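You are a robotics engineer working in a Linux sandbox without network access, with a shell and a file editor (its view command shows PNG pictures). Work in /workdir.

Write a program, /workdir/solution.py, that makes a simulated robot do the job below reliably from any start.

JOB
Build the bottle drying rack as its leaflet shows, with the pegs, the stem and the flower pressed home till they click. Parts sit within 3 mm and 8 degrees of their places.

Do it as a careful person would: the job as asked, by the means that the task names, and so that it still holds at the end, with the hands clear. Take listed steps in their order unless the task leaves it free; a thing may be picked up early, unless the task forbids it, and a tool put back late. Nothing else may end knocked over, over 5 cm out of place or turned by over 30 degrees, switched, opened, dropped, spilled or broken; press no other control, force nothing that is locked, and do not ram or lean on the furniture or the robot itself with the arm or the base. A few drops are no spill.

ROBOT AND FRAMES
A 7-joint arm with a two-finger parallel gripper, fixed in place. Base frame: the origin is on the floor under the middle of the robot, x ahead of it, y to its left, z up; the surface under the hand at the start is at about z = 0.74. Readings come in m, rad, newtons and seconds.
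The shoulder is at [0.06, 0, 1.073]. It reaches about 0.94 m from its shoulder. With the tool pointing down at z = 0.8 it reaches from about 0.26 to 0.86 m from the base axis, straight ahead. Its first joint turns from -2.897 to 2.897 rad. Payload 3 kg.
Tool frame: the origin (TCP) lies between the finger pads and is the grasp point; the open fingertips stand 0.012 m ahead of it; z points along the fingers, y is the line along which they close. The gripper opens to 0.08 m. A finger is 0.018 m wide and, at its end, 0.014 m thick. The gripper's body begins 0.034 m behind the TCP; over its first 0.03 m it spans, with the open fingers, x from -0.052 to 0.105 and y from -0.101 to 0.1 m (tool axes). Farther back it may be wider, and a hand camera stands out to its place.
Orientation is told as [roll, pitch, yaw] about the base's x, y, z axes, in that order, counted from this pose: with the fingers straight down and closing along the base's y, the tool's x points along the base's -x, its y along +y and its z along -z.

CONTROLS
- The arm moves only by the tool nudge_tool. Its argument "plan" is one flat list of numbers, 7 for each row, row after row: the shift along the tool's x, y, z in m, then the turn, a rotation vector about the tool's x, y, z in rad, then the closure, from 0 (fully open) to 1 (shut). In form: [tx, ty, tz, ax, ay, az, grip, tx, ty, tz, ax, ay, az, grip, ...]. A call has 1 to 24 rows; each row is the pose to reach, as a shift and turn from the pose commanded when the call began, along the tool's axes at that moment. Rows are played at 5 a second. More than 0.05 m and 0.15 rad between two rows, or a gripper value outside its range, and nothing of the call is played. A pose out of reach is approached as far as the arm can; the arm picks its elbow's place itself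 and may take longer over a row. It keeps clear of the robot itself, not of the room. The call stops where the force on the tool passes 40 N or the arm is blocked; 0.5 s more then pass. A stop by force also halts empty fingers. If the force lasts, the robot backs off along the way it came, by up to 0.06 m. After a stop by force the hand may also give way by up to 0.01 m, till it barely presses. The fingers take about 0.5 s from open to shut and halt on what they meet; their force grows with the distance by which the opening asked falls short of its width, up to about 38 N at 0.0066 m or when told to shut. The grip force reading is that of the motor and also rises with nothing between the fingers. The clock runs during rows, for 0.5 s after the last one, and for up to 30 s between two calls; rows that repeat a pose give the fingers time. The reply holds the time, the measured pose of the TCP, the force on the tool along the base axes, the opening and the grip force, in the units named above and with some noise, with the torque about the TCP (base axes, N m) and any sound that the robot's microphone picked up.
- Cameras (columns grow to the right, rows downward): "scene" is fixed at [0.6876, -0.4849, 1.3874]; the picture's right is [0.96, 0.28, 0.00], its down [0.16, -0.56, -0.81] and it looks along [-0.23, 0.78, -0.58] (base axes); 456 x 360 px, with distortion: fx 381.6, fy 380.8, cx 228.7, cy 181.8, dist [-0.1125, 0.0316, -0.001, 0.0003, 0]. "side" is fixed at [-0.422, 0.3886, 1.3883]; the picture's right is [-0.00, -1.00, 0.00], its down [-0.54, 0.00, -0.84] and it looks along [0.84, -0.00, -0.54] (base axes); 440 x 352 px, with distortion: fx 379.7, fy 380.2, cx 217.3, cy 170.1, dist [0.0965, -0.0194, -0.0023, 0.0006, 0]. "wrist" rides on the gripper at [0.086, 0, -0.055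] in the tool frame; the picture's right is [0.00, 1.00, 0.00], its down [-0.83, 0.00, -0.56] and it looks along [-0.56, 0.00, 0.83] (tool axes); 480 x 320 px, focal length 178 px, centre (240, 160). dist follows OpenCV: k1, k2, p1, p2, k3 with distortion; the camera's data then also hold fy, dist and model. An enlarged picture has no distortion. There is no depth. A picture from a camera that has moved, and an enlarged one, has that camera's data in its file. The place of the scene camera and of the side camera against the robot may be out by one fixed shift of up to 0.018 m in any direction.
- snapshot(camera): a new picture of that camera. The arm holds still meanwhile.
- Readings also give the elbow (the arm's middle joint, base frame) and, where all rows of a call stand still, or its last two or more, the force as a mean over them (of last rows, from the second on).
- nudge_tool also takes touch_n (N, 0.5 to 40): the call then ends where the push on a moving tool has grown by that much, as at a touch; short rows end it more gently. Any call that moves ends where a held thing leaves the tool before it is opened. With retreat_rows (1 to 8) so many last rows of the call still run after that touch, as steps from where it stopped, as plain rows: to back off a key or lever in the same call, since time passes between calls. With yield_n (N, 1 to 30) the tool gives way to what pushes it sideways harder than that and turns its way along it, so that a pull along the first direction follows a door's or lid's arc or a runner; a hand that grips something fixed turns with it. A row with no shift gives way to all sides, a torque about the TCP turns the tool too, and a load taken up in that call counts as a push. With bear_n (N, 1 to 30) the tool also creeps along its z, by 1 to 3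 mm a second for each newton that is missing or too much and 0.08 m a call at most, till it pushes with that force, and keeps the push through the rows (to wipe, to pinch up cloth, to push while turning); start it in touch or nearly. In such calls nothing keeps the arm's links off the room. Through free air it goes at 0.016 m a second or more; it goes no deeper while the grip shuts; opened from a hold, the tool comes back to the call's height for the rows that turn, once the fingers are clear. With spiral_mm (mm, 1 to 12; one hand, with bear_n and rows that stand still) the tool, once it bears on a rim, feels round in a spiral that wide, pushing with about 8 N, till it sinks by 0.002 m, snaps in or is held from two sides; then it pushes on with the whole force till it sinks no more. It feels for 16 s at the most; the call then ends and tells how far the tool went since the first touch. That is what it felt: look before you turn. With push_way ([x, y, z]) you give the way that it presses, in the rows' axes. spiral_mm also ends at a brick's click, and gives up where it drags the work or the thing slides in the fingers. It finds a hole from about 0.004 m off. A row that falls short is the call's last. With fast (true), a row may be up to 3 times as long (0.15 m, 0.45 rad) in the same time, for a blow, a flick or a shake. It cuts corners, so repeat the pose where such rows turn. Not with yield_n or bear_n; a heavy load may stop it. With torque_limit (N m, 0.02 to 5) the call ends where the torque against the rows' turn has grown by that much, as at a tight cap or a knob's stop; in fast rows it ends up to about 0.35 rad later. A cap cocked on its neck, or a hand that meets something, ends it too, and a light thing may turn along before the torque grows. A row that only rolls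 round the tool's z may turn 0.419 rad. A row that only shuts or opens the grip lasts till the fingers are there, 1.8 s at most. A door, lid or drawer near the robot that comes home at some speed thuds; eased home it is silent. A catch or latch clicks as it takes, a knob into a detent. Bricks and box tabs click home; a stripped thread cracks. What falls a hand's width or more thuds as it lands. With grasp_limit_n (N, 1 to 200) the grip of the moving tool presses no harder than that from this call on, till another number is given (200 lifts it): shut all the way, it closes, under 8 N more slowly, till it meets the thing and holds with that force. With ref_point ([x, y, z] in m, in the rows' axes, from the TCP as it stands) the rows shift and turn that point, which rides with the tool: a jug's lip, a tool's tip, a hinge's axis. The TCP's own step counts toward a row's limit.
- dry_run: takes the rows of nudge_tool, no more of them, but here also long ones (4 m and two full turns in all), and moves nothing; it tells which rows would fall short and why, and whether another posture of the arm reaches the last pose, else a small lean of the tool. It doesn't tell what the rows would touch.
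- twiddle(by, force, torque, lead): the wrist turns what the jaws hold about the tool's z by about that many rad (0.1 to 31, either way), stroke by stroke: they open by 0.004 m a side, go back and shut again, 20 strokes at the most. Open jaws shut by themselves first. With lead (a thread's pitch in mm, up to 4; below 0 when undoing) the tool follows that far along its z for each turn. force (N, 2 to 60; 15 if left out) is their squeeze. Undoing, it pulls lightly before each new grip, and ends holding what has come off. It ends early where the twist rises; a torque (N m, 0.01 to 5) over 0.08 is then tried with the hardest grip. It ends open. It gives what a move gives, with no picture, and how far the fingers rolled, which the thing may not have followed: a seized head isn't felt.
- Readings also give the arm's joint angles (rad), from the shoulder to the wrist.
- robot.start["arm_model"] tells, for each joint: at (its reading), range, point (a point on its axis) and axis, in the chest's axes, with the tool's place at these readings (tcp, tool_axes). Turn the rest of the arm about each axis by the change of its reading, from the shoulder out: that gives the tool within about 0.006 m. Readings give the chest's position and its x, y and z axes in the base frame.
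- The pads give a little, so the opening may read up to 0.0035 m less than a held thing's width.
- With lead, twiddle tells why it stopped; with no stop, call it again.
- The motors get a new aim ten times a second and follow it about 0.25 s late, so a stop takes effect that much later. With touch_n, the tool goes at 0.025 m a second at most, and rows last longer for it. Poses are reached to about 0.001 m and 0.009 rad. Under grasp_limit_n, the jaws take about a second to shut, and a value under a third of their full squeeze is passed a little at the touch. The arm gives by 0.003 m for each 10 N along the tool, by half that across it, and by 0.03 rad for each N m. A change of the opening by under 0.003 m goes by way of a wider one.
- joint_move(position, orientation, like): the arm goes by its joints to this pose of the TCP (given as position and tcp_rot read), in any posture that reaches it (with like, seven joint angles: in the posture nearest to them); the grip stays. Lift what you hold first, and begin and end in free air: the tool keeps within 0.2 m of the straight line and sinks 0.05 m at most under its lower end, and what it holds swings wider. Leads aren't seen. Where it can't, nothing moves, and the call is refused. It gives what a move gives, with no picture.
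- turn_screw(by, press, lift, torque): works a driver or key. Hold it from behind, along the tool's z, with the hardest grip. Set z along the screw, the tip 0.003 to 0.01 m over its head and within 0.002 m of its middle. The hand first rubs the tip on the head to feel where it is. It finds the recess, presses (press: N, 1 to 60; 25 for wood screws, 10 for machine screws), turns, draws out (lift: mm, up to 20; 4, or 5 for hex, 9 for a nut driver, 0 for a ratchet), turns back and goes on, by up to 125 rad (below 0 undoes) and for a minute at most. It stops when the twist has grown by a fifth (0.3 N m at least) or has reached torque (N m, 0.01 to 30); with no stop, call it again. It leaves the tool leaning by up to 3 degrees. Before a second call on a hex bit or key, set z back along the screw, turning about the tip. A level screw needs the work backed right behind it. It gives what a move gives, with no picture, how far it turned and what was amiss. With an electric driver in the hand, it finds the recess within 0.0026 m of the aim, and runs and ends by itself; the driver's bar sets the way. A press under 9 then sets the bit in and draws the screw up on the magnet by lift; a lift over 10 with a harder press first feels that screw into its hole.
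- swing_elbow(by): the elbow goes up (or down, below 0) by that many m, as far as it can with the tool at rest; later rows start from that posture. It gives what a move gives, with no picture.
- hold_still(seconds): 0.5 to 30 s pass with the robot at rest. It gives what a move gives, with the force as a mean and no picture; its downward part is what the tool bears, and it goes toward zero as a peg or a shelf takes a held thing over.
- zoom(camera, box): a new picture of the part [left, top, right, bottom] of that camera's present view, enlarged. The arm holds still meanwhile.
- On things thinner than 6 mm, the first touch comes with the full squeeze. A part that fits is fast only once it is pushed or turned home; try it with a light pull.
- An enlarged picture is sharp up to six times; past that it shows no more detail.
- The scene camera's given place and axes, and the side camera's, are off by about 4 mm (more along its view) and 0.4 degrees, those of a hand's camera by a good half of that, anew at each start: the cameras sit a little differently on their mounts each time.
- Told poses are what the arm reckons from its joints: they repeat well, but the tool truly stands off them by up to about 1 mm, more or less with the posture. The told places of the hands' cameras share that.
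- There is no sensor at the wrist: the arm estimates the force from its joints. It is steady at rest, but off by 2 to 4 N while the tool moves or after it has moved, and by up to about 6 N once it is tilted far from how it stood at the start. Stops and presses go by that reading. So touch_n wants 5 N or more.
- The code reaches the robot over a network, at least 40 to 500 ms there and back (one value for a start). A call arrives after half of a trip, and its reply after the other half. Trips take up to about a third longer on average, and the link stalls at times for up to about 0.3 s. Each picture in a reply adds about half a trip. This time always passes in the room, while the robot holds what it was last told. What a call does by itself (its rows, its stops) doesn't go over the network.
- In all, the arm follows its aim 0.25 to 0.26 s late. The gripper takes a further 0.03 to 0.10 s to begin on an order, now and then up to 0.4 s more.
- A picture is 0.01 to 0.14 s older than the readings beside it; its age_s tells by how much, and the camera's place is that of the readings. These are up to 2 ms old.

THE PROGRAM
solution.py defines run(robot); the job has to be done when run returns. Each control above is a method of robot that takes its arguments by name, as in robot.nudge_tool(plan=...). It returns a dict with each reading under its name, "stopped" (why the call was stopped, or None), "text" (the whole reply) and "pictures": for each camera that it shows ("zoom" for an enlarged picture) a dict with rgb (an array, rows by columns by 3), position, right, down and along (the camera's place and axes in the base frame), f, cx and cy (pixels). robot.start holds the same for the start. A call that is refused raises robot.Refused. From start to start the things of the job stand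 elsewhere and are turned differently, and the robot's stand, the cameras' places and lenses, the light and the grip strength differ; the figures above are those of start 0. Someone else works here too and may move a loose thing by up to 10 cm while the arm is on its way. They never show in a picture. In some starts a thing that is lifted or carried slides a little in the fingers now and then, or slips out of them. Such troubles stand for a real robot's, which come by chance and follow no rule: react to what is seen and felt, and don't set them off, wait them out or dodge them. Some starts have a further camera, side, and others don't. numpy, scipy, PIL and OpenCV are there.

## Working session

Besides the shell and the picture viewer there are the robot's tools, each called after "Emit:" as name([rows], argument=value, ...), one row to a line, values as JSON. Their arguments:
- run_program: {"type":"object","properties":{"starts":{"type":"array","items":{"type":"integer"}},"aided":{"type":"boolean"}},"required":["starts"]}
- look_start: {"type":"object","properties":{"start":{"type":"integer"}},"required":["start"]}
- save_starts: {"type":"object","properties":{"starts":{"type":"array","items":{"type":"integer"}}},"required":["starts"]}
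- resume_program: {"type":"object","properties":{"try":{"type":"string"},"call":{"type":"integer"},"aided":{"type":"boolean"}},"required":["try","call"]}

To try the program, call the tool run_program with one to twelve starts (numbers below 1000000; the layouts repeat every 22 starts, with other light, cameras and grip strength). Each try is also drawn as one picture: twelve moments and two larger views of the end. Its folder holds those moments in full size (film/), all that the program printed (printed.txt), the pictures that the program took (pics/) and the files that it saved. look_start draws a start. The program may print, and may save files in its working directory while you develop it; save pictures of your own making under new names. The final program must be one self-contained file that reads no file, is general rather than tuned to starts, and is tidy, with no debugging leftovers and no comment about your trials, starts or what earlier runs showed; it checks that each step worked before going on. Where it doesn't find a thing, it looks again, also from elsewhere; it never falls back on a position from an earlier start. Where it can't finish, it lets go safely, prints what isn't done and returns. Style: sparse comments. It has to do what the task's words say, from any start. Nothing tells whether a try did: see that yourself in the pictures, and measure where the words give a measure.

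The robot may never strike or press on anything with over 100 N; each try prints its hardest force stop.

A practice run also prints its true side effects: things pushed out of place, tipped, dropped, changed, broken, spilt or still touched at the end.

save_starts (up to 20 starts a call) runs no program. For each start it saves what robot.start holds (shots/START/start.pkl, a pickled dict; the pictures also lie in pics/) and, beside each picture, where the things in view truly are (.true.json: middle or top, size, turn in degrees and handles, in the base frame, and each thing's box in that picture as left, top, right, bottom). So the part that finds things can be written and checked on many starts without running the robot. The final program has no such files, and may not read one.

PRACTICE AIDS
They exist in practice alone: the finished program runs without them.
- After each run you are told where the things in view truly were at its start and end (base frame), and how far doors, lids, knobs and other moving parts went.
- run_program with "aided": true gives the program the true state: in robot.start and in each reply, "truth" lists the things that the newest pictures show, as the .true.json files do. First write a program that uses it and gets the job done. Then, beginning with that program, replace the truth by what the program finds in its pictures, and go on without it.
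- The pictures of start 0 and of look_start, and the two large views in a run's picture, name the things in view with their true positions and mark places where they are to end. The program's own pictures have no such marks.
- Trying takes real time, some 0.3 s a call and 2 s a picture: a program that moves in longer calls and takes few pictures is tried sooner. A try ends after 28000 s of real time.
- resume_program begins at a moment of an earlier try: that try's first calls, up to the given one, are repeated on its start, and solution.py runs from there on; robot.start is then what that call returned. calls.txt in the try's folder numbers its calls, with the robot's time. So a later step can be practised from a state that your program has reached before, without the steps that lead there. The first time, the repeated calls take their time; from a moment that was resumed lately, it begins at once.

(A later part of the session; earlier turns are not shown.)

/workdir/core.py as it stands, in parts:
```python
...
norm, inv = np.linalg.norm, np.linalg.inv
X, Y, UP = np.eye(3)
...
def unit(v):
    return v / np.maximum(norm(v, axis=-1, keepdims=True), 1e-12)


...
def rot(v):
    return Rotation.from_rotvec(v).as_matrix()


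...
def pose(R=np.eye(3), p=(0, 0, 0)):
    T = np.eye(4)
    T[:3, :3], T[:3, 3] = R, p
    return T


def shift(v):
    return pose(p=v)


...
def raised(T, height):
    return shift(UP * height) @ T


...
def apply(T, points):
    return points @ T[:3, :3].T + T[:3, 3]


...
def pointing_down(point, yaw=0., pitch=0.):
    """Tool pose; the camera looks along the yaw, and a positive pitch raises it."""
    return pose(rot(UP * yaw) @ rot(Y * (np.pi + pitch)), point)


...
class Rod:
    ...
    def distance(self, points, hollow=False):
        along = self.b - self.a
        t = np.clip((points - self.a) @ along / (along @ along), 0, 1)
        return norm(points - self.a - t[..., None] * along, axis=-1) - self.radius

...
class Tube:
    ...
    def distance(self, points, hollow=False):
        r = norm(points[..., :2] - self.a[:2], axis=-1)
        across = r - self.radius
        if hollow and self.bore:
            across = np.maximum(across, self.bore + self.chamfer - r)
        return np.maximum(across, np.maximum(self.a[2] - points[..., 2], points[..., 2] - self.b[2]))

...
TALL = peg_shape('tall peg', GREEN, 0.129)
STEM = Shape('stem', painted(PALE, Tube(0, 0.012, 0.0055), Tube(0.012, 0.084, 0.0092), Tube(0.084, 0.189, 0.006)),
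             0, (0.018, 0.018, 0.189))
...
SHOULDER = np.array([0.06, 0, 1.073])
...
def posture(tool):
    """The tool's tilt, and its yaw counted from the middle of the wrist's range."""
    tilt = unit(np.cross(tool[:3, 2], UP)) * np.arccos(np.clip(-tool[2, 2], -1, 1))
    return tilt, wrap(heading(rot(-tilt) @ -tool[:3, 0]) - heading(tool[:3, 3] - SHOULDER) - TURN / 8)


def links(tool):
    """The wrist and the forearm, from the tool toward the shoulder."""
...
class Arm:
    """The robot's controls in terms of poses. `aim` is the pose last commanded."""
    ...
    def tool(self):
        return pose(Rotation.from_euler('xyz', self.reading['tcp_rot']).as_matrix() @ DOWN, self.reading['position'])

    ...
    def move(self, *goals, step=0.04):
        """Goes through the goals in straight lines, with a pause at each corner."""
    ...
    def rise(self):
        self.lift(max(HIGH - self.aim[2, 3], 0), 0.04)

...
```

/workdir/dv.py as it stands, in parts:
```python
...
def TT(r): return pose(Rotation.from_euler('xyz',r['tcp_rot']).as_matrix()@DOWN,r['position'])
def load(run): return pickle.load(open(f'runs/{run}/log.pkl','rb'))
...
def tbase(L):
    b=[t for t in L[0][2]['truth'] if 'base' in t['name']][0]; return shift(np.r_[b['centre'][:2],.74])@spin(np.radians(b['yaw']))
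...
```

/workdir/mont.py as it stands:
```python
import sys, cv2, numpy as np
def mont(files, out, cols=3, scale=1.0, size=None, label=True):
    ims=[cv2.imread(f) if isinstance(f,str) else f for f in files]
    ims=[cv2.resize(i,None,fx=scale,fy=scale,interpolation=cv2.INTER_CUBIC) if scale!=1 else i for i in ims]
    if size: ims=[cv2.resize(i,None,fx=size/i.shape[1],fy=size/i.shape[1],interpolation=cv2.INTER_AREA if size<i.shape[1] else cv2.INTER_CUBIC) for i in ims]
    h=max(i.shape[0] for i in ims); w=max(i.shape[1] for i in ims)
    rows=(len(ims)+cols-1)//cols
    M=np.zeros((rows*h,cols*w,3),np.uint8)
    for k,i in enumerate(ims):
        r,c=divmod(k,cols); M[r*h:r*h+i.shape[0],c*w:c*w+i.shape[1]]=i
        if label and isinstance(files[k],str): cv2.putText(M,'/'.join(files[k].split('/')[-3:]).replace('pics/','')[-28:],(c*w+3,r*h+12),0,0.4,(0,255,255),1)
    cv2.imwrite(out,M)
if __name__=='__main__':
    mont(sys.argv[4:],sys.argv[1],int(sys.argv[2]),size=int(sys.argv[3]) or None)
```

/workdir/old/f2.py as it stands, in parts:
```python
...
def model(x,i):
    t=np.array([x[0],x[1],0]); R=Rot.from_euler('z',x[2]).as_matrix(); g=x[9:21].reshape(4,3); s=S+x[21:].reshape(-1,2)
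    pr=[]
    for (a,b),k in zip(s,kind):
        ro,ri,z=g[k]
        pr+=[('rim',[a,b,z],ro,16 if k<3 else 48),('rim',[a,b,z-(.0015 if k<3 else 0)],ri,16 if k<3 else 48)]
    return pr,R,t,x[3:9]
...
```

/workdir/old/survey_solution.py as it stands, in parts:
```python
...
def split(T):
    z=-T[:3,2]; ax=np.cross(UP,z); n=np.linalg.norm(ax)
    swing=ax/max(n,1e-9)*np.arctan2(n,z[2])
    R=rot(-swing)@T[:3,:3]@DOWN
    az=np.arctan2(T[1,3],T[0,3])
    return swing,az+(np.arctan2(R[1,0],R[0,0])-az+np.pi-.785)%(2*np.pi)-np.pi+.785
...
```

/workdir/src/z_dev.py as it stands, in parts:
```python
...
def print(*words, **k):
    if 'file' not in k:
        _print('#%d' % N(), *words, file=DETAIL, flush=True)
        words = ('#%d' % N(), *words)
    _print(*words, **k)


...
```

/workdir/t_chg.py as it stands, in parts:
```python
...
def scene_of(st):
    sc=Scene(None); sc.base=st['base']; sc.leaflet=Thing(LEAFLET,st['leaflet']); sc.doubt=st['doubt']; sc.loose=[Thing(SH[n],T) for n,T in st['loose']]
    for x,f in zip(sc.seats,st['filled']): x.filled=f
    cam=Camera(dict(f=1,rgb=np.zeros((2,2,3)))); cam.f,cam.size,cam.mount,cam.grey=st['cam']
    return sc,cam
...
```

View /workdir/runs/029_start90/film.png

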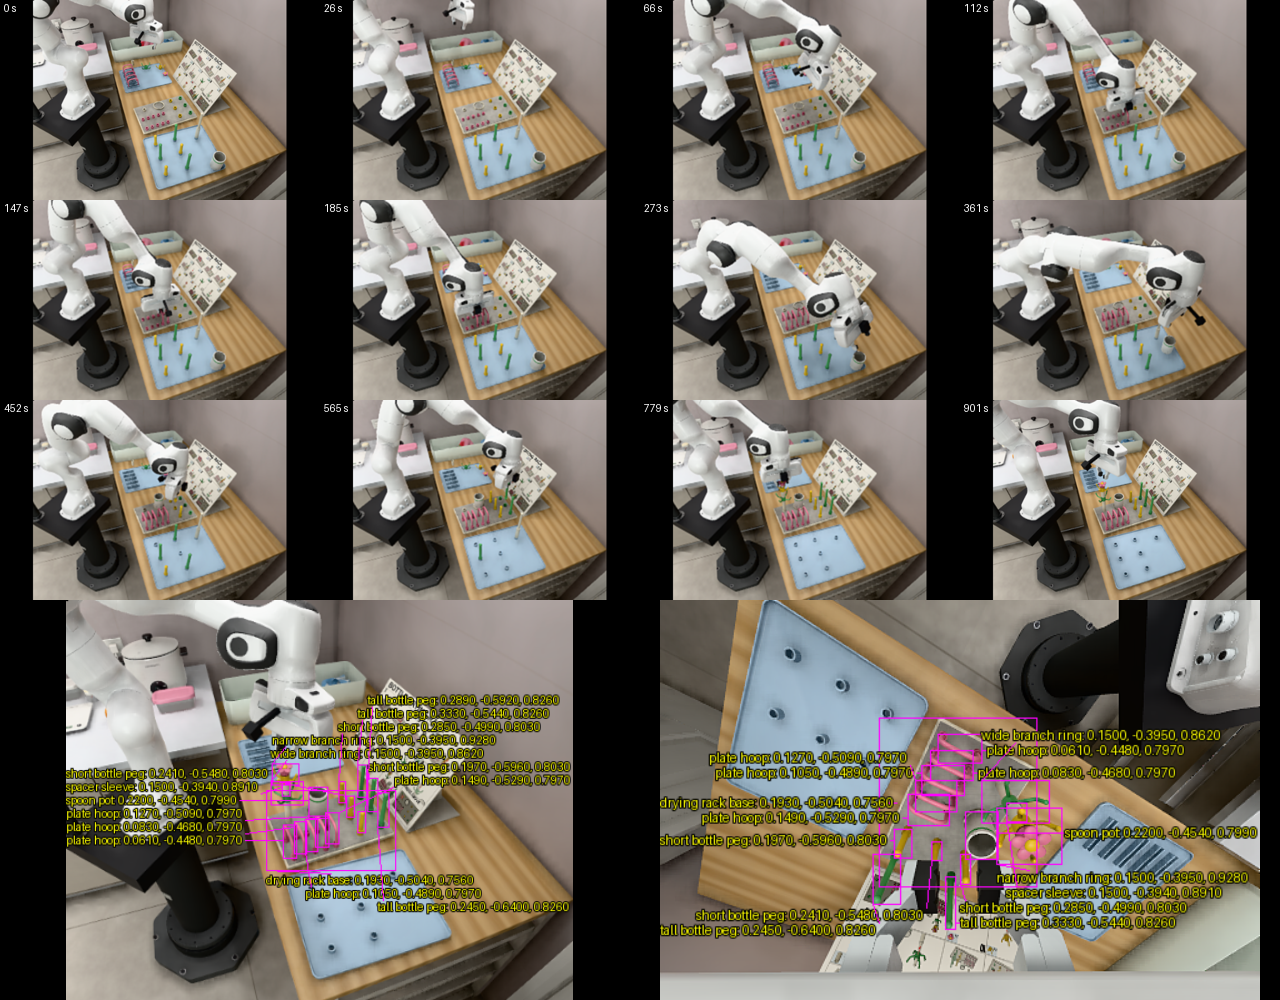

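```bash
cd /workdir && cat > t_fore.py <<'EOF'
from t_chg import *
def fk(model,q):
    T=np.eye(4); out=[]
    for j,a in zip(model['joints'] if 'joints' in model else model,q):
        p=np.array(j['point']); ax=np.array(j['axis']); out.append((apply(T,p)+[0,0,1.073],T[:3,:3]@ax))
        T=T@shift(p)@pose(rot(ax*(a-j['at'])))@shift(-p)
    return out
if __name__=='__main__':
  L=load('029_start90'); M=L[0][2]['arm_model']; print(M)
  S=pickle.load(open('runs/029_start90/states.pkl','rb')); sc,cam=scene_of(S[146][1])
  r=L[153][2]; T=TT(r)
  for t in sc.loose:
    if t.shape in (STEM,TALL): print(t.shape.name,apply(t.pose,UP*t.shape.height),[round(float(rod.distance(t.skin).min()),3) for rod in links(T)])
  for rod in links(T): print(rod.a,rod.b,rod.radius)
  m=M if not isinstance(M,dict) or 'joints' in M else list(M.values())[0]
  for p,a in fk(m,r['joint angles']): print(p,a)
EOF
python3 t_fore.py
```

```text
{'at': [0.12601, -0.4208, -0.82746, 2.46144, -0.36408, 1.00566, -0.45483], 'range': [[-2.86234, 2.86234], [-1.72788, 1.72788], [-2.86234, 2.86234], [0.10472, 3.03687], [-2.86234, 2.86234], [-0.57596, 3.12414], [-3.64774, 2.07694]], 'point': [[0.06, 0.0, 0.0], [0.06, 0.0, 0.0], [-0.0681, -0.0162, 0.2884], [-0.0099, -0.0701, 0.3112], [0.3057, -0.2569, 0.1706], [0.3057, -0.2569, 0.1706], [0.3847, -0.2955, 0.0636]], 'axis': [[0.0, 0.0, 1.0], [-0.1257, 0.9921, 0.0], [-0.4052, -0.0513, 0.9128], [0.5816, 0.7558, 0.3007], [0.7587, -0.3706, -0.5358], [0.439, 0.8985, 0.0001], [-0.0002, 0.0002, -1.0]], 'slides': [False, False, False, False, False, False, False], 'tcp': [0.3847, -0.2955, -0.0364], 'tool_axes': [[-1.0, -0.0003, 0.0002], [-0.0003, 1.0, 0.0002], [-0.0002, 0.0002, -1.0]]}
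tall peg [ 0.0471 -0.6258  0.8737] [0.106, 0.03, 0.018, 0.024]
tall peg [-0.0794 -0.6067  0.8735] [0.157, 0.088, 0.098, 0.132]
tall peg [-0.0705 -0.7344  0.8735] [0.086, 0.098, 0.106, 0.138]
stem [ 0.1073 -0.72    0.9339] [0.031, 0.028, 0.008, 0.008]
[ 0.035  -0.7584  0.9553] [ 0.0552 -0.6968  1.0314] 0.047
[ 0.0472 -0.7214  1.0009] [ 0.0323 -0.6521  0.9488] 0.051
[ 0.0516 -0.6519  0.9436] [ 0.1094 -0.6514  0.9278] 0.054
[ 0.0998 -0.6515  0.9304] [ 0.0703 -0.4374  1.0692] 0.055Traceback (most recent call last):
  File "/workdir/t_fore.py", line 16, in <module>
    for p,a in fk(m,r['joint angles']): print(p,a)
               ~~^^^^^^^^^^^^^^^^^^^^^
  File "/workdir/t_fore.py", line 5, in fk
    p=np.array(j['point']); ax=np.array(j['axis']); out.append((apply(T,p)+[0,0,1.073],T[:3,:3]@ax))
               ~^^^^^^^^^
TypeError: 'float' object is not subscriptable
```

```bash
cd /workdir && cat > t_fore.py <<'EOF'
from t_chg import *
def fk(M,q):
    T=np.eye(4); out=[]
    for p,ax,at,a in zip(np.array(M['point']),np.array(M['axis']),M['at'],q):
        out.append((apply(T,p)+[0,0,1.073],T[:3,:3]@ax))
        T=T@shift(p)@pose(rot(ax*(a-at)))@shift(-p)
    return out
if __name__=='__main__':
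  L=load('029_start90'); M=L[0][2]['arm_model']
  S=pickle.load(open('runs/029_start90/states.pkl','rb')); sc,cam=scene_of(S[146][1])
  r=L[153][2]; T=TT(r)
  for rod in links(T): print(rod.a,rod.b,rod.radius)
  for p,a in fk(M,r['joint angles']): print(p,a)
  # error of the modelled wrist and its axis over whole runs, at low poses
  for run in ['029_start90','029_start92','028_start84','028_start68','028_start87','028_start86']:
    L=load(run); M=L[0][2]['arm_model']; E=[]
    for i,(n,k,r) in enumerate(L):
        if 'position' in r and r['position'][2]<.9:
            T=TT(r); F=fk(M,r['joint angles']); R=links(T); left=unit(R[2].b-R[2].a)
            E.append((norm(F[5][0]-R[1].b),np.degrees(np.arccos(F[5][1]@left)),np.degrees(np.arccos(-F[4][1]@unit(R[3].b-R[3].a))),norm(posture(T)[0]),r['joint angles'][2],r['joint angles'][5],i))
    E=np.array(E); print(run,np.median(E,0)); print(E[np.argsort(-E[:,0])[:2]])
EOF
python3 t_fore.py
```

```text
[ 0.035  -0.7584  0.9553] [ 0.0552 -0.6968  1.0314] 0.047
[ 0.0472 -0.7214  1.0009] [ 0.0323 -0.6521  0.9488] 0.051
[ 0.0516 -0.6519  0.9436] [ 0.1094 -0.6514  0.9278] 0.054
[ 0.0998 -0.6515  0.9304] [ 0.0703 -0.4374  1.0692] 0.055
[0.06  0.    1.073] [0. 0. 1.]
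[0.06  0.    1.073] [ 0.9838 -0.1792  0.    ]
[ 0.01   -0.2747  1.2208] [-0.1584 -0.8696  0.4677]
[ 0.0133 -0.3143  1.1485] [ 0.9865 -0.12    0.1111]
[-0.0087 -0.6625  0.9681] [-0.0225 -0.7729 -0.6342]
[-0.0087 -0.6625  0.9681] [ 0.7421  0.4121 -0.5286]
[ 0.026  -0.7874  0.9194] [-0.2017 -0.6149 -0.7624]
029_start90 [  0.0159      nan  36.0732   0.0101   0.204    0.536  218.5   ]
[[  0.0517  34.3574  12.652    0.686    0.105    0.244  152.    ]
 [  0.0514  34.1179  28.0709   0.112    1.093    0.949  253.    ]]
029_start92 [  0.0134   8.7816  41.7469   0.0543  -0.2535   0.439  214.5   ]
[[  0.1491 115.4203  34.2323   0.299   -0.417    0.042  564.    ]
 [  0.1479 114.3516  34.5434   0.3002  -0.433    0.042  562.    ]]
028_start84 [  0.0069      nan  37.0024   0.0399  -0.0295   0.545  174.5   ]
[[  0.0265  17.2725  37.087    0.154   -0.349    0.332  167.    ]
 [  0.0265  17.2728  37.078    0.154   -0.349    0.332  166.    ]]
028_start68 [ 0.0016  1.1108 41.3222  0.0403 -0.01    0.466  92.5   ]
[[ 0.0158 10.1249 47.5043  0.0638  0.239   0.354  41.    ]
 [ 0.0149  9.5651 47.334   0.061   0.276   0.349  63.    ]]
028_start87 [  0.0085   5.6423  41.9027   0.0263   0.246    0.449  177.    ]
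[[  0.0539  35.6485  47.3566   0.005    0.15     0.059  334.    ]
 [  0.0535  35.6723  47.3451   0.005    0.154    0.059  333.    ]]
028_start86 [  0.0093   6.2778  40.7223   0.0122   0.3275   0.4755 174.5   ]
[[  0.0279  18.3662  41.6968   0.0032   0.267    0.264  293.    ]
 [  0.0279  18.3781  41.6962   0.0032   0.267    0.264  294.    ]]/workdir/t_fore.py:20: RuntimeWarning: invalid value encountered in arccos
  E.append((norm(F[5][0]-R[1].b),np.degrees(np.arccos(F[5][1]@left)),np.degrees(np.arccos(-F[4][1]@unit(R[3].b-R[3].a))),norm(posture(T)[0]),r['joint angles'][2],r['joint angles'][5],i))
```

```bash
cd /workdir && grep -l swing_elbow runs/*/calls.txt exp/* 2>/dev/null | head; grep -h -B1 -A3 swing_elbow exp/* 2>/dev/null | head -30; for f in $(grep -l swing_elbow runs/*/calls.txt | head -3); do d=$(dirname $f); echo $d; tail -20 $d/printed.txt | cut -c1-200; done
```

```text
(no output)
```

```bash
cd /workdir && cp core.py solution.py && cat >> solution.py <<'EOF'


def run(robot):
    arm = Arm(robot)
    arm.rise()
    def show(tag):
        r = arm.reading
        print(tag, r['t'], r['position'], r['tcp_rot'], r['elbow'], np.round(r['joint angles'], 2).tolist(), r.get('stopped'))
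    for radius, z, yaw, pitch in ((0.5, 1.1, 3.0, 0), (0.5, 1.1, -1.5, 0), (0.38, 1.05, 2.8, 0.3), (0.8, 1.05, -1.3, 0.4), (0.42, 1.05, 0.2, 0.6)):
        arm.move(pointing_down([radius, 0, z], yaw, pitch)); show('at')
        try:
            arm.reading = robot.swing_elbow(by=0.2); show('  swung')
            print('   ', arm.reading['text'][:200])
        except robot.Refused as e:
            print('refused', e)
        arm.move(raised(arm.aim, -0.04)); show('  after')
EOF
```

```text
(no output)
```

Emit:
run_program(starts=[1], aided=true)

```text
start 1: the program ran to its end; ended at 63 s after 22 calls; force stops 0; side effects: none; picture: runs/030_start1/film.png
truly, at the start (base frame, m): drying rack base middle [0.547, -0.004, 0.756], turned -94.0 degrees; plate hoop middle [0.422, 0.431, 0.782], turned -92.0 degrees; plate hoop middle [0.42, 0.387, 0.782], turned -92.0 degrees; plate hoop middle [0.418, 0.342, 0.782], turned -92.0 degrees; plate hoop middle [0.416, 0.297, 0.782], turned -92.0 degrees; plate hoop middle [0.414, 0.252, 0.782], turned -92.0 degrees; wide branch ring middle [0.561, 0.429, 0.761], turned 132.0 degrees; narrow branch ring middle [0.591, 0.234, 0.761], turned -90.0 degrees; spacer sleeve middle [0.738, 0.349, 0.76], turned 16.0 degrees; spoon pot middle [0.598, -0.438, 0.784], turned -104.0 degrees; short bottle peg middle [0.418, -0.255, 0.788], turned -90.0 degrees; short bottle peg middle [0.418, -0.415, 0.788], turned -90.0 degrees; short bottle peg middle [0.518, -0.335, 0.788], turned -90.0 degrees; tall bottle peg middle [0.418, -0.335, 0.811], turned -90.0 degrees; tall bottle peg middle [0.518, -0.255, 0.811], turned -90.0 degrees; tall bottle peg middle [0.518, -0.415, 0.811], turned -90.0 degrees
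truly, at the end (base frame, m): drying rack base middle [0.547, -0.004, 0.756], turned -94.0 degrees; plate hoop middle [0.422, 0.431, 0.782], turned -92.0 degrees; plate hoop middle [0.42, 0.387, 0.782], turned -92.0 degrees; plate hoop middle [0.418, 0.342, 0.782], turned -92.0 degrees; plate hoop middle [0.416, 0.297, 0.782], turned -92.0 degrees; plate hoop middle [0.414, 0.252, 0.782], turned -92.0 degrees; wide branch ring middle [0.561, 0.429, 0.761], turned 132.0 degrees; narrow branch ring middle [0.591, 0.234, 0.761], turned -90.0 degrees; spacer sleeve middle [0.738, 0.349, 0.76], turned 16.0 degrees; spoon pot middle [0.598, -0.438, 0.784], turned -104.0 degrees; short bottle peg middle [0.418, -0.255, 0.788], turned -90.0 degrees; short bottle peg middle [0.418, -0.415, 0.788], turned -90.0 degrees; short bottle peg middle [0.518, -0.335, 0.788], turned -90.0 degrees; tall bottle peg middle [0.418, -0.335, 0.811], turned -90.0 degrees; tall bottle peg middle [0.518, -0.255, 0.811], turned -90.0 degrees; tall bottle peg middle [0.518, -0.415, 0.811], turned -90.0 degrees
.002, 2.997] [0.043, -0.0282, 1.398] [0.28, -0.32, -0.27, 2.44, -0.1, 1.02, -2.92] None
at 21.3 [0.5003, -0.0002, 1.1005] [0.0, 0.003, -1.501] [0.031, 0.0381, 1.3959] [-0.35, -0.37, 0.32, 2.36, 0.13, 1.13, 1.4] None
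  swung 22.5 [0.5006, 0.0, 1.1003] [0.0, 0.003, -1.499] [0.032, 0.0381, 1.396] [-0.35, -0.36, 0.32, 2.36, 0.13, 1.13, 1.4] None
    t: 22.5
position: [0.5006, 0.0, 1.1003]
tcp_rot: [0.0, 0.003, -1.499]
ft_force: [0.2, -0.8, 1.0]
wrist_torque: [0.07, 0.12, 0.17]
grip_width: 0.08
grip_force: 0.1
joint angles: [-0.349, -0.365, 0.318,
  after 23.9 [0.4999, 0.0007, 1.0603] [0.0, 0.002, -1.499] [0.043, 0.0351, 1.397] [-0.35, -0.33, 0.33, 2.43, 0.13, 1.02, 1.4] None
at 34.0 [0.38, -0.0009, 1.0504] [-0.003, 0.299, 2.799] [-0.1249, -0.1151, 1.3162] [0.41, -0.96, -0.39, 2.94, -0.58, 0.92, -2.36] None
  swung 35.4 [0.3801, -0.0003, 1.0501] [0.0, 0.298, 2.801] [-0.1301, -0.087, 1.324] [0.31, -0.94, -0.29, 2.95, -0.48, 0.88, -2.43] None
    t: 35.4
position: [0.3801, -0.0003, 1.0501]
tcp_rot: [0.0, 0.298, 2.801]
ft_force: [0.1, -0.8, 1.7]
wrist_torque: [0.34, 0.07, 0.13]
grip_width: 0.08
grip_force: 0.0
joint angles: [0.314, -0.935, -0.2
  after 36.8 [0.3798, -0.0008, 1.01] [0.0, 0.298, 2.801] [-0.1141, -0.0778, 1.338] [0.28, -0.86, -0.32, 3.02, -0.53, 0.74, -2.4] None
at 49.6 [0.7999, 0.0005, 1.0498] [-0.002, 0.401, -1.3] [0.349, -0.0082, 1.2251] [0.07, 0.84, -0.33, 0.88, 0.6, 1.63, 1.1] None
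  swung 50.8 [0.7999, 0.0004, 1.0498] [-0.002, 0.401, -1.299] [0.349, -0.0082, 1.2251] [0.06, 0.84, -0.33, 0.89, 0.61, 1.63, 1.09] None
    t: 50.8
position: [0.7999, 0.0004, 1.0498]
tcp_rot: [-0.002, 0.401, -1.299]
ft_force: [-0.9, 0.2, 0.5]
wrist_torque: [-0.01, -0.07, -0.06]
grip_width: 0.08
grip_force: 0.0
joint angles: [0.065, 0.843,
  after 52.3 [0.7996, -0.0001, 1.0097] [-0.002, 0.403, -1.299] [0.349, -0.003, 1.2259] [0.08, 0.84, -0.33, 0.99, 0.61, 1.54, 1.05] None
at 59.8 [0.4195, 0.0003, 1.0499] [-0.003, 0.6, 0.195] [0.0909, -0.012, 1.398] [0.32, -0.17, -0.26, 2.28, -0.11, 1.62, -0.09] None
  swung 61.1 [0.4201, -0.0004, 1.0501] [-0.003, 0.6, 0.195] [0.092, -0.0121, 1.398] [0.31, -0.17, -0.26, 2.27, -0.11, 1.62, -0.09] None
    t: 61.1
position: [0.4201, -0.0004, 1.0501]
tcp_rot: [-0.003, 0.6, 0.195]
ft_force: [1.1, 0.0, 0.4]
wrist_torque: [0.04, -0.01, -0.04]
grip_width: 0.08
grip_force: 0.1
joint angles: [0.314, -0.166, -0
  after 62.5 [0.42, -0.0003, 1.0097] [-0.004, 0.602, 0.195] [0.107, -0.0069, 1.396] [0.31, -0.12, -0.26, 2.33, -0.11, 1.52, -0.09] None
```

```bash
cd /workdir && cat > t_fore2.py <<'EOF'
from t_fore import *
UPPER,FORE=0.3266,0.3928
def forearm(wrist):
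    way=SHOULDER-wrist; span=min(norm(way),UPPER+FORE)
    bend=np.arccos(min((span**2+FORE**2-UPPER**2)/(2*span*FORE),1))+0.21
    way=unit(way); return way*np.cos(bend)+unit(UP-way*way[2])*np.sin(bend)
def lk(tool,n=3):
    axis=tool[:3,2]; back=tool[:3,3]-.207*axis; left=level=unit(np.cross(UP,back-SHOULDER))
    for _ in range(n):
        up=forearm(back-.088*np.cross(axis,left)); left=unit(np.cross(axis,up)); left=left*np.sign(left@level)
    return back-.088*np.cross(axis,left),left,up
E=[]
for d in sorted(glob.glob('runs/02[789]*')):
    L=load(d[5:]); M=L[0][2]['arm_model']
    for i,(n,k,r) in enumerate(L):
        if 'position' in r and r['position'][2]<.9:
            T=TT(r); F=fk(M,r['joint angles']); W,left,up=lk(T); R=links(T)
            w=unit(F[5][0]-SHOULDER); lat=unit(np.cross(UP,w)); e=F[3][0]-SHOULDER; e=unit(e-w*(e@w))
            E.append((norm(F[5][0]+.08*F[5][1]-W-.08*left),norm(F[5][0]+.08*F[5][1]-R[2].b),np.arcsin(e@lat),norm(posture(T)[0]),r['joint angles'][2],r['joint angles'][4],r['joint angles'][5],np.arccos(-up@T[:3,2]),int(d.split('start')[1]),i))
E=np.array(E); np.set_printoptions(precision=3)
print(np.quantile(abs(E[:,:3]),[.5,.9,.99],axis=0))
for lo,hi in ((0,.03),(.03,.08),(.08,.2),(.2,1)):
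    m=(abs(E[:,2])>=lo)&(abs(E[:,2])<hi); print(lo,hi,m.sum(),np.quantile(E[m,0],[.5,.9,.99,1]))
print(E[(E[:,8]==90)&(E[:,9]==153)])
s=E[np.argsort(-E[:,0])]; seen=set()
for e in s:
    if (e[8],e[9]//15) not in seen and len(seen)<14: seen.add((e[8],e[9]//15)); print(e)
EOF
python3 t_fore2.py
```

```text
Traceback (most recent call last):
  File "/workdir/t_fore2.py", line 14, in <module>
    L=load(d[5:]); M=L[0][2]['arm_model']
  File "/workdir/dv.py", line 25, in load
    def load(run): return pickle.load(open(f'runs/{run}/log.pkl','rb'))
                                      ~~~~^^^^^^^^^^^^^^^^^^^^^^^^^^^^
FileNotFoundError: [Errno 2] No such file or directory: 'runs/027_start43/log.pkl'
```

```bash
cd /workdir && sed -i "s#runs/02\[789\]\*#runs/02[89]*#" t_fore2.py && python3 t_fore2.py; cat runs/027_start43/printed.txt | tail -5; tail -3 runs/027_start43/detail.txt | cut -c1-200
```

```text
[[0.014 0.015 0.08 ]
 [0.044 0.042 0.293]
 [0.116 0.092 0.727]]
0 0.03 702 [0.002 0.006 0.062 0.228]
0.03 0.08 634 [0.01  0.019 0.041 0.228]
0.08 0.2 818 [0.021 0.036 0.098 0.23 ]
0.2 1 505 [0.04  0.074 0.127 0.229]
[[  0.01    0.063  -0.113   0.705   0.126  -0.897   0.272   0.213  90.    153.   ]]
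[  0.23    0.2     0.166   0.3    -0.433  -2.269   0.042   0.413  92.    562.   ]
[  0.228   0.132   0.021   0.3    -0.572  -1.55    0.129   0.271  92.    584.   ]
[  0.228   0.117   0.039   0.149  -0.178  -1.319   0.031   0.129  92.    387.   ]
[  0.214   0.13   -0.076   0.147   0.291  -1.508   0.134   0.127  92.    390.   ]
[  0.207   0.117   1.025   0.304   2.      1.552   0.67    0.295  92.    534.   ]
[  0.171   0.065   0.23    0.164   2.48    0.752   0.087   0.172  79.    318.   ]
[  0.132   0.029   0.012   0.015  -0.035   0.335   0.002   0.014  86.    352.   ]
[  0.127   0.079  -0.386   0.293   0.503  -0.951   0.271   0.142  93.    349.   ]
[  0.106   0.062   0.148   0.152  -0.499   0.705   0.129   0.081  89.    170.   ]
[  0.102   0.046   0.268   0.151   1.922   0.565   0.223   0.242  79.    314.   ]
[  0.097   0.089   0.575   0.145   2.347   1.161   0.543   0.229  77.    338.   ]
[  0.09    0.094  -0.807   0.018   1.278  -1.23    0.89    0.387  78.    119.   ]
[  0.089   0.093  -0.782   0.018   1.267  -1.21    0.871   0.392  78.    120.   ]
[  0.085   0.074   0.385   0.152  -0.716   0.892   0.412   0.249  89.    206.   ]
#51 DROPPED hoop [0.2558 0.3524 0.886 ] width 0.0
#51 hoop: test drop
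#51 DROPPED hoop [0.2558 0.3524 0.886 ] width 0.0
#51 hoop: test drop
#51 STATE regroup hoop
```

```bash
cd /workdir && python3 - <<'EOF'
from dv import *
for run,a,b in (('029_start88',100,108),('029_start88',395,402),('029_start90',106,126),('029_start94',100,107),('028_start78',288,294)):
    L=load(run); B=tbase(L); print(run)
    for i in range(a,b):
        n,k,r=L[i]
        H=sorted([(round(apply(inv(B),np.array(t['centre']))[0],3),t['tilt']) for t in r.get('truth',[]) if 'hoop' in t['name'] and abs(apply(inv(B),np.array(t['centre']))[1]+.0485)<.005],reverse=True)
        g=np.reshape(k['plan'],(-1,7)) if 'plan' in k else None
        print(' ',i,n,r.get('t'),None if g is None else (len(g),round((1-g[-1,6])*80,1)),r.get('grip_width'),None if g is None else (apply(inv(B),np.array(r['position']))*1000).round(1),[(float(x),t) for x,t in H])
EOF
```

```text
029_start88
  100 nudge_tool 210.5 (2, np.float64(10.0)) 0.0105 [-74.4 -46.4  90.4] [(-0.014, 1), (-0.044, 1), (-0.075, 0)]
  101 nudge_tool 212.0 (3, np.float64(18.0)) 0.0183 [-74.4 -46.8  90.5] [(-0.014, 1), (-0.044, 1), (-0.072, 5)]
  102 zoom None None None None [(-0.014, 1), (-0.044, 1), (-0.072, 5)]
  103 nudge_tool 213.8 (1, np.float64(18.0)) 0.0183 [-74.3 -46.7  90.5] [(-0.014, 1), (-0.044, 1), (-0.072, 5)]
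  104 nudge_tool 214.8 (1, np.float64(10.0)) 0.0104 [-74.3 -46.7  90.5] [(-0.014, 1), (-0.044, 1), (-0.075, 2)]
  105 nudge_tool 216.5 (2, np.float64(10.0)) 0.0105 [-74.4 -46.6  90.5] [(-0.014, 1), (-0.04, 8), (-0.075, 0)]
  106 nudge_tool 218.1 (3, np.float64(18.0)) 0.0183 [-74.3 -46.5  90.5] [(-0.014, 1), (-0.04, 8), (-0.075, 0)]
  107 zoom None None None None [(-0.014, 1), (-0.04, 8), (-0.075, 0)]
029_start88
  395 zoom None None None None [(-0.014, 1), (-0.04, 8), (-0.075, 0), (-0.104, 0), (-0.135, 1)]
  396 nudge_tool 812.4 (19, np.float64(14.0)) 0.0141 [-40.5 -98.8  80.1] [(-0.014, 1), (-0.04, 8), (-0.075, 0), (-0.104, 0), (-0.135, 1)]
  397 nudge_tool 816.8 (18, np.float64(14.0)) 0.0141 [-44.3 -47.8  92.2] [(-0.014, 1), (-0.043, 4), (-0.075, 0), (-0.104, 1), (-0.135, 1)]
  398 nudge_tool 818.0 (1, np.float64(10.0)) 0.0102 [-44.1 -47.8  92.1] [(-0.014, 1), (-0.044, 2), (-0.075, 0), (-0.104, 1), (-0.135, 1)]
  399 nudge_tool 819.9 (2, np.float64(10.0)) 0.0104 [-44.2 -47.6  92.2] [(-0.011, 8), (-0.044, 1), (-0.076, 3), (-0.104, 1), (-0.135, 1)]
  400 nudge_tool 821.3 (3, np.float64(18.0)) 0.0183 [-44.1 -47.4  92.3] [(-0.011, 8), (-0.044, 1), (-0.076, 3), (-0.104, 1), (-0.135, 1)]
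  401 zoom None None None None [(-0.011, 8), (-0.044, 1), (-0.076, 3), (-0.104, 1), (-0.135, 1)]
029_start90
  106 snapshot None None None None [(-0.016, 1), (-0.046, 0), (-0.077, 2)]
  107 nudge_tool 199.7 (12, np.float64(26.0)) 0.0261 [-91.7 431.4 112.4] [(-0.016, 1), (-0.046, 0), (-0.077, 2)]
  108 zoom None None None None [(-0.016, 1), (-0.046, 0), (-0.077, 2)]
  109 nudge_tool 200.9 (1, np.float64(26.0)) 0.0261 [-91.6 431.6 110.2] [(-0.016, 1), (-0.046, 0), (-0.077, 2)]
  110 nudge_tool 203.4 (9, np.float64(26.0)) 0.0261 [-91.8 432.6  75.9] [(-0.016, 1), (-0.046, 0), (-0.077, 2)]
  111 nudge_tool 204.4 (1, np.float64(0.0)) 0.0066 [-92.  432.6  75.9] [(-0.016, 1), (-0.046, 0), (-0.077, 2)]
  112 nudge_tool 205.9 (4, np.float64(0.0)) 0.0066 [-92.  432.4 105.6] [(-0.016, 1), (-0.046, 0), (-0.077, 2)]
  113 nudge_tool 211.4 (24, np.float64(0.0)) 0.0063 [-101.3  153.3  145.4] [(-0.016, 1), (-0.046, 0), (-0.077, 2)]
  114 nudge_tool 215.1 (15, np.float64(0.0)) 0.0063 [-106.8  -47.2  144.8] [(-0.016, 1), (-0.046, 0), (-0.077, 2), (-0.105, 3)]
  115 snapshot None None None None [(-0.016, 1), (-0.046, 0), (-0.077, 2), (-0.105, 3)]
  116 nudge_tool 217.5 (6, np.float64(0.0)) 0.0063 [-105.6  -46.2  117.5] [(-0.016, 1), (-0.046, 0), (-0.077, 2), (-0.106, 3)]
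  117 zoom None None None None [(-0.016, 1), (-0.046, 0), (-0.077, 2), (-0.106, 3)]
  118 nudge_tool 219.0 (2, np.float64(0.0)) 0.0063 [-106.   -46.1  109.3] [(-0.016, 1), (-0.046, 0), (-0.077, 2), (-0.106, 2)]
  119 nudge_tool 221.7 (10, np.float64(0.0)) 0.0063 [-105.8  -45.5   91.2] [(-0.016, 1), (-0.046, 0), (-0.077, 2), (-0.106, 2)]
  120 nudge_tool 223.0 (1, np.float64(10.0)) 0.0105 [-106.1  -46.6   91.2] [(-0.016, 1), (-0.046, 0), (-0.077, 2), (-0.106, 2)]
  121 nudge_tool 224.6 (2, np.float64(10.0)) 0.0105 [-106.2  -46.3   91.3] [(-0.016, 1), (-0.046, 0), (-0.077, 2), (-0.106, 1)]
  122 nudge_tool 225.8 (3, np.float64(18.0)) 0.0183 [-106.1  -46.4   90.8] [(-0.016, 1), (-0.046, 0), (-0.077, 2), (-0.106, 1)]
  123 zoom None None None None [(-0.016, 1), (-0.046, 0), (-0.077, 2), (-0.106, 1)]
  124 nudge_tool 227.8 (5, np.float64(18.0)) 0.0183 [-105.1  -44.8  140.9] [(-0.016, 1), (-0.046, 0), (-0.08, 8), (-0.106, 1)]
  125 zoom None None None None [(-0.016, 1), (-0.046, 0), (-0.08, 8), (-0.106, 1)]
029_start94
  100 nudge_tool 193.7 (6, np.float64(0.0)) 0.0067 [-76.1 -47.3 118. ] [(-0.015, 0), (-0.046, 1), (-0.076, 2)]
  101 zoom None None None None [(-0.015, 0), (-0.046, 1), (-0.076, 2)]
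  102 nudge_tool 195.0 (2, np.float64(0.0)) 0.0067 [-76.5 -47.6 108.9] [(-0.015, 0), (-0.046, 1), (-0.076, 2)]
  103 nudge_tool 197.6 (10, np.float64(0.0)) 0.0067 [-75.6 -47.4  92. ] [(-0.015, 0), (-0.046, 1), (-0.075, 2)]
  104 nudge_tool 198.9 (1, np.float64(10.0)) 0.0096 [-75.5 -47.2  91. ] [(-0.015, 0), (-0.049, 6), (-0.075, 1)]
  105 nudge_tool 199.9 (2, np.float64(10.0)) 0.0103 [-75.7 -47.1  91.3] [(-0.015, 0), (-0.048, 5), (-0.075, 0)]
  106 nudge_tool 201.1 (3, np.float64(18.0)) 0.0183 [-75.6 -47.3  90.7] [(-0.015, 0), (-0.041, 8), (-0.076, 0)]
028_start78
  288 nudge_tool 535.4 (6, np.float64(0.0)) 0.0112 [-104.7   52.1  218. ] [(-0.014, 2), (-0.045, 0), (-0.075, 0), (-0.107, 3), (-0.135, 0)]
  289 zoom None None None None [(-0.014, 2), (-0.045, 0), (-0.075, 0), (-0.107, 3), (-0.135, 0)]
  290 nudge_tool 537.0 (2, np.float64(0.0)) 0.0112 [-104.9   51.8  209. ] [(-0.014, 2), (-0.045, 0), (-0.075, 0), (-0.107, 3), (-0.135, 0)]
  291 nudge_tool 539.4 (11, np.float64(0.0)) 0.0112 [-105.    50.6  198.6] [(-0.014, 2), (-0.045, 0), (-0.075, 0), (-0.107, 3), (-0.135, 0)]
  292 nudge_tool 541.4 (5, np.float64(0.0)) 0.0112 [-105.1   50.7  198.6] [(-0.014, 2), (-0.046, 0), (-0.076, 0), (-0.11, 8), (-0.136, 0)]
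  293 nudge_tool 543.6 (1, np.float64(21.6)) 0.0212 [-105.1   50.2  198.5] [(-0.014, 2), (-0.046, 0), (-0.076, 0), (-0.11, 8), (-0.136, 0)]
```

```bash
cd /workdir && python3 - <<'EOF'
from dv import *
L=load('029_start88')
for i in (399,105): print(L[i][2]['text']); print(np.reshape(L[i][1]['plan'],(-1,7)))
for run in ('029_start88','029_start94','029_start90','029_start89'):
    L=load(run); out=[]
    for i in range(1,len(L)-2):
        def g(j): 
            k=L[j][1]; return (len(k['plan'])//7,round((1-k['plan'][-1])*80,1)) if 'plan' in k else None
        if g(i)==(2,10.0):
            out.append((i,L[i-1][2]['grip_width'],round(L[i-1][2]['t']-L[i-2][2]['t'],1),round(L[i][2]['t']-L[i-1][2]['t'],1),round(L[i+1][2]['t']-L[i][2]['t'],1)))
    print(run,out)
EOF
```

```text
t: 819.9
position: [0.4838, 0.2292, 0.8322]
tcp_rot: [-0.002, 0.005, 2.295]
ft_force: [0.9, 0.8, 0.1]
wrist_torque: [-0.18, 0.28, -0.08]
grip_width: 0.0104
grip_force: 0.6
joint angles: [0.583, 0.265, -0.08, 2.459, 0.038, 0.415, -1.824]
elbow: [0.199, 0.084, 1.3561]
joints allow a turn about the tool's z of: [4.538, -2.618]
chest position: [0.0001, 0.0001, 1.0731]
chest axes: [[1.0, 0.0, 0.0], [0.0, 1.0, 0.0], [0.0, 0.0, 1.0]]
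[[ 0.     -0.      0.      0.      0.     -0.0825  0.875 ]
 [ 0.     -0.      0.      0.0001  0.     -0.165   0.875 ]]
t: 216.5
position: [0.4576, 0.2141, 0.8305]
tcp_rot: [0.016, 0.011, 2.293]
ft_force: [0.5, 0.4, 0.8]
wrist_torque: [-0.04, 0.02, 0.04]
grip_width: 0.0105
grip_force: 0.4
joint angles: [0.801, 0.222, -0.281, 2.548, 0.124, 0.396, -1.881]
elbow: [0.1781, 0.089, 1.364]
joints allow a turn about the tool's z of: [4.538, -1.92]
chest position: [0.0001, 0.0001, 1.0731]
chest axes: [[1.0, 0.0, 0.0], [0.0, 1.0, 0.0], [0.0, 0.0, 1.0]]
[[ 0.0001  0.     -0.      0.0005  0.0018 -0.0825  0.875 ]
 [ 0.0001  0.     -0.      0.0009  0.0036 -0.165   0.875 ]]
029_start88 [(56, 0.0098, 1.3, 1.3, 1.5), (78, 0.0097, 1.6, 1.2, 1.5), (100, 0.0097, 1.2, 1.2, 1.5), (105, 0.0104, 1.0, 1.7, 1.6), (127, 0.0097, 1.2, 1.3, 1.4), (149, 0.0097, 1.6, 1.2, 1.5), (399, 0.0102, 1.2, 1.9, 1.4), (424, 0.0104, 1.3, 1.7, 1.4)]
029_start94 [(63, 0.0096, 1.3, 1.0, 1.2), (84, 0.0096, 1.3, 1.1, 1.1), (105, 0.0096, 1.3, 1.0, 1.2), (125, 0.0095, 1.0, 1.0, 1.2), (146, 0.0105, 1.0, 1.6, 1.2), (393, 0.0103, 1.0, 1.5, 1.2)]
029_start90 [(56, 0.0093, 1.4, 1.0, 1.3), (79, 0.0105, 1.4, 1.6, 1.2), (100, 0.0093, 1.4, 1.0, 1.3), (121, 0.0105, 1.3, 1.6, 1.2), (142, 0.0096, 1.4, 1.0, 1.3), (435, 0.0102, 0.8, 1.6, 1.3), (460, 0.0093, 0.9, 1.0, 1.3)]
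029_start89 [(55, 0.0104, 1.4, 1.4, 1.2), (75, 0.0104, 1.3, 1.5, 1.1), (95, 0.0092, 1.2, 1.0, 1.1), (117, 0.0097, 1.7, 1.0, 1.1), (140, 0.0101, 1.6, 1.0, 1.2)]
```

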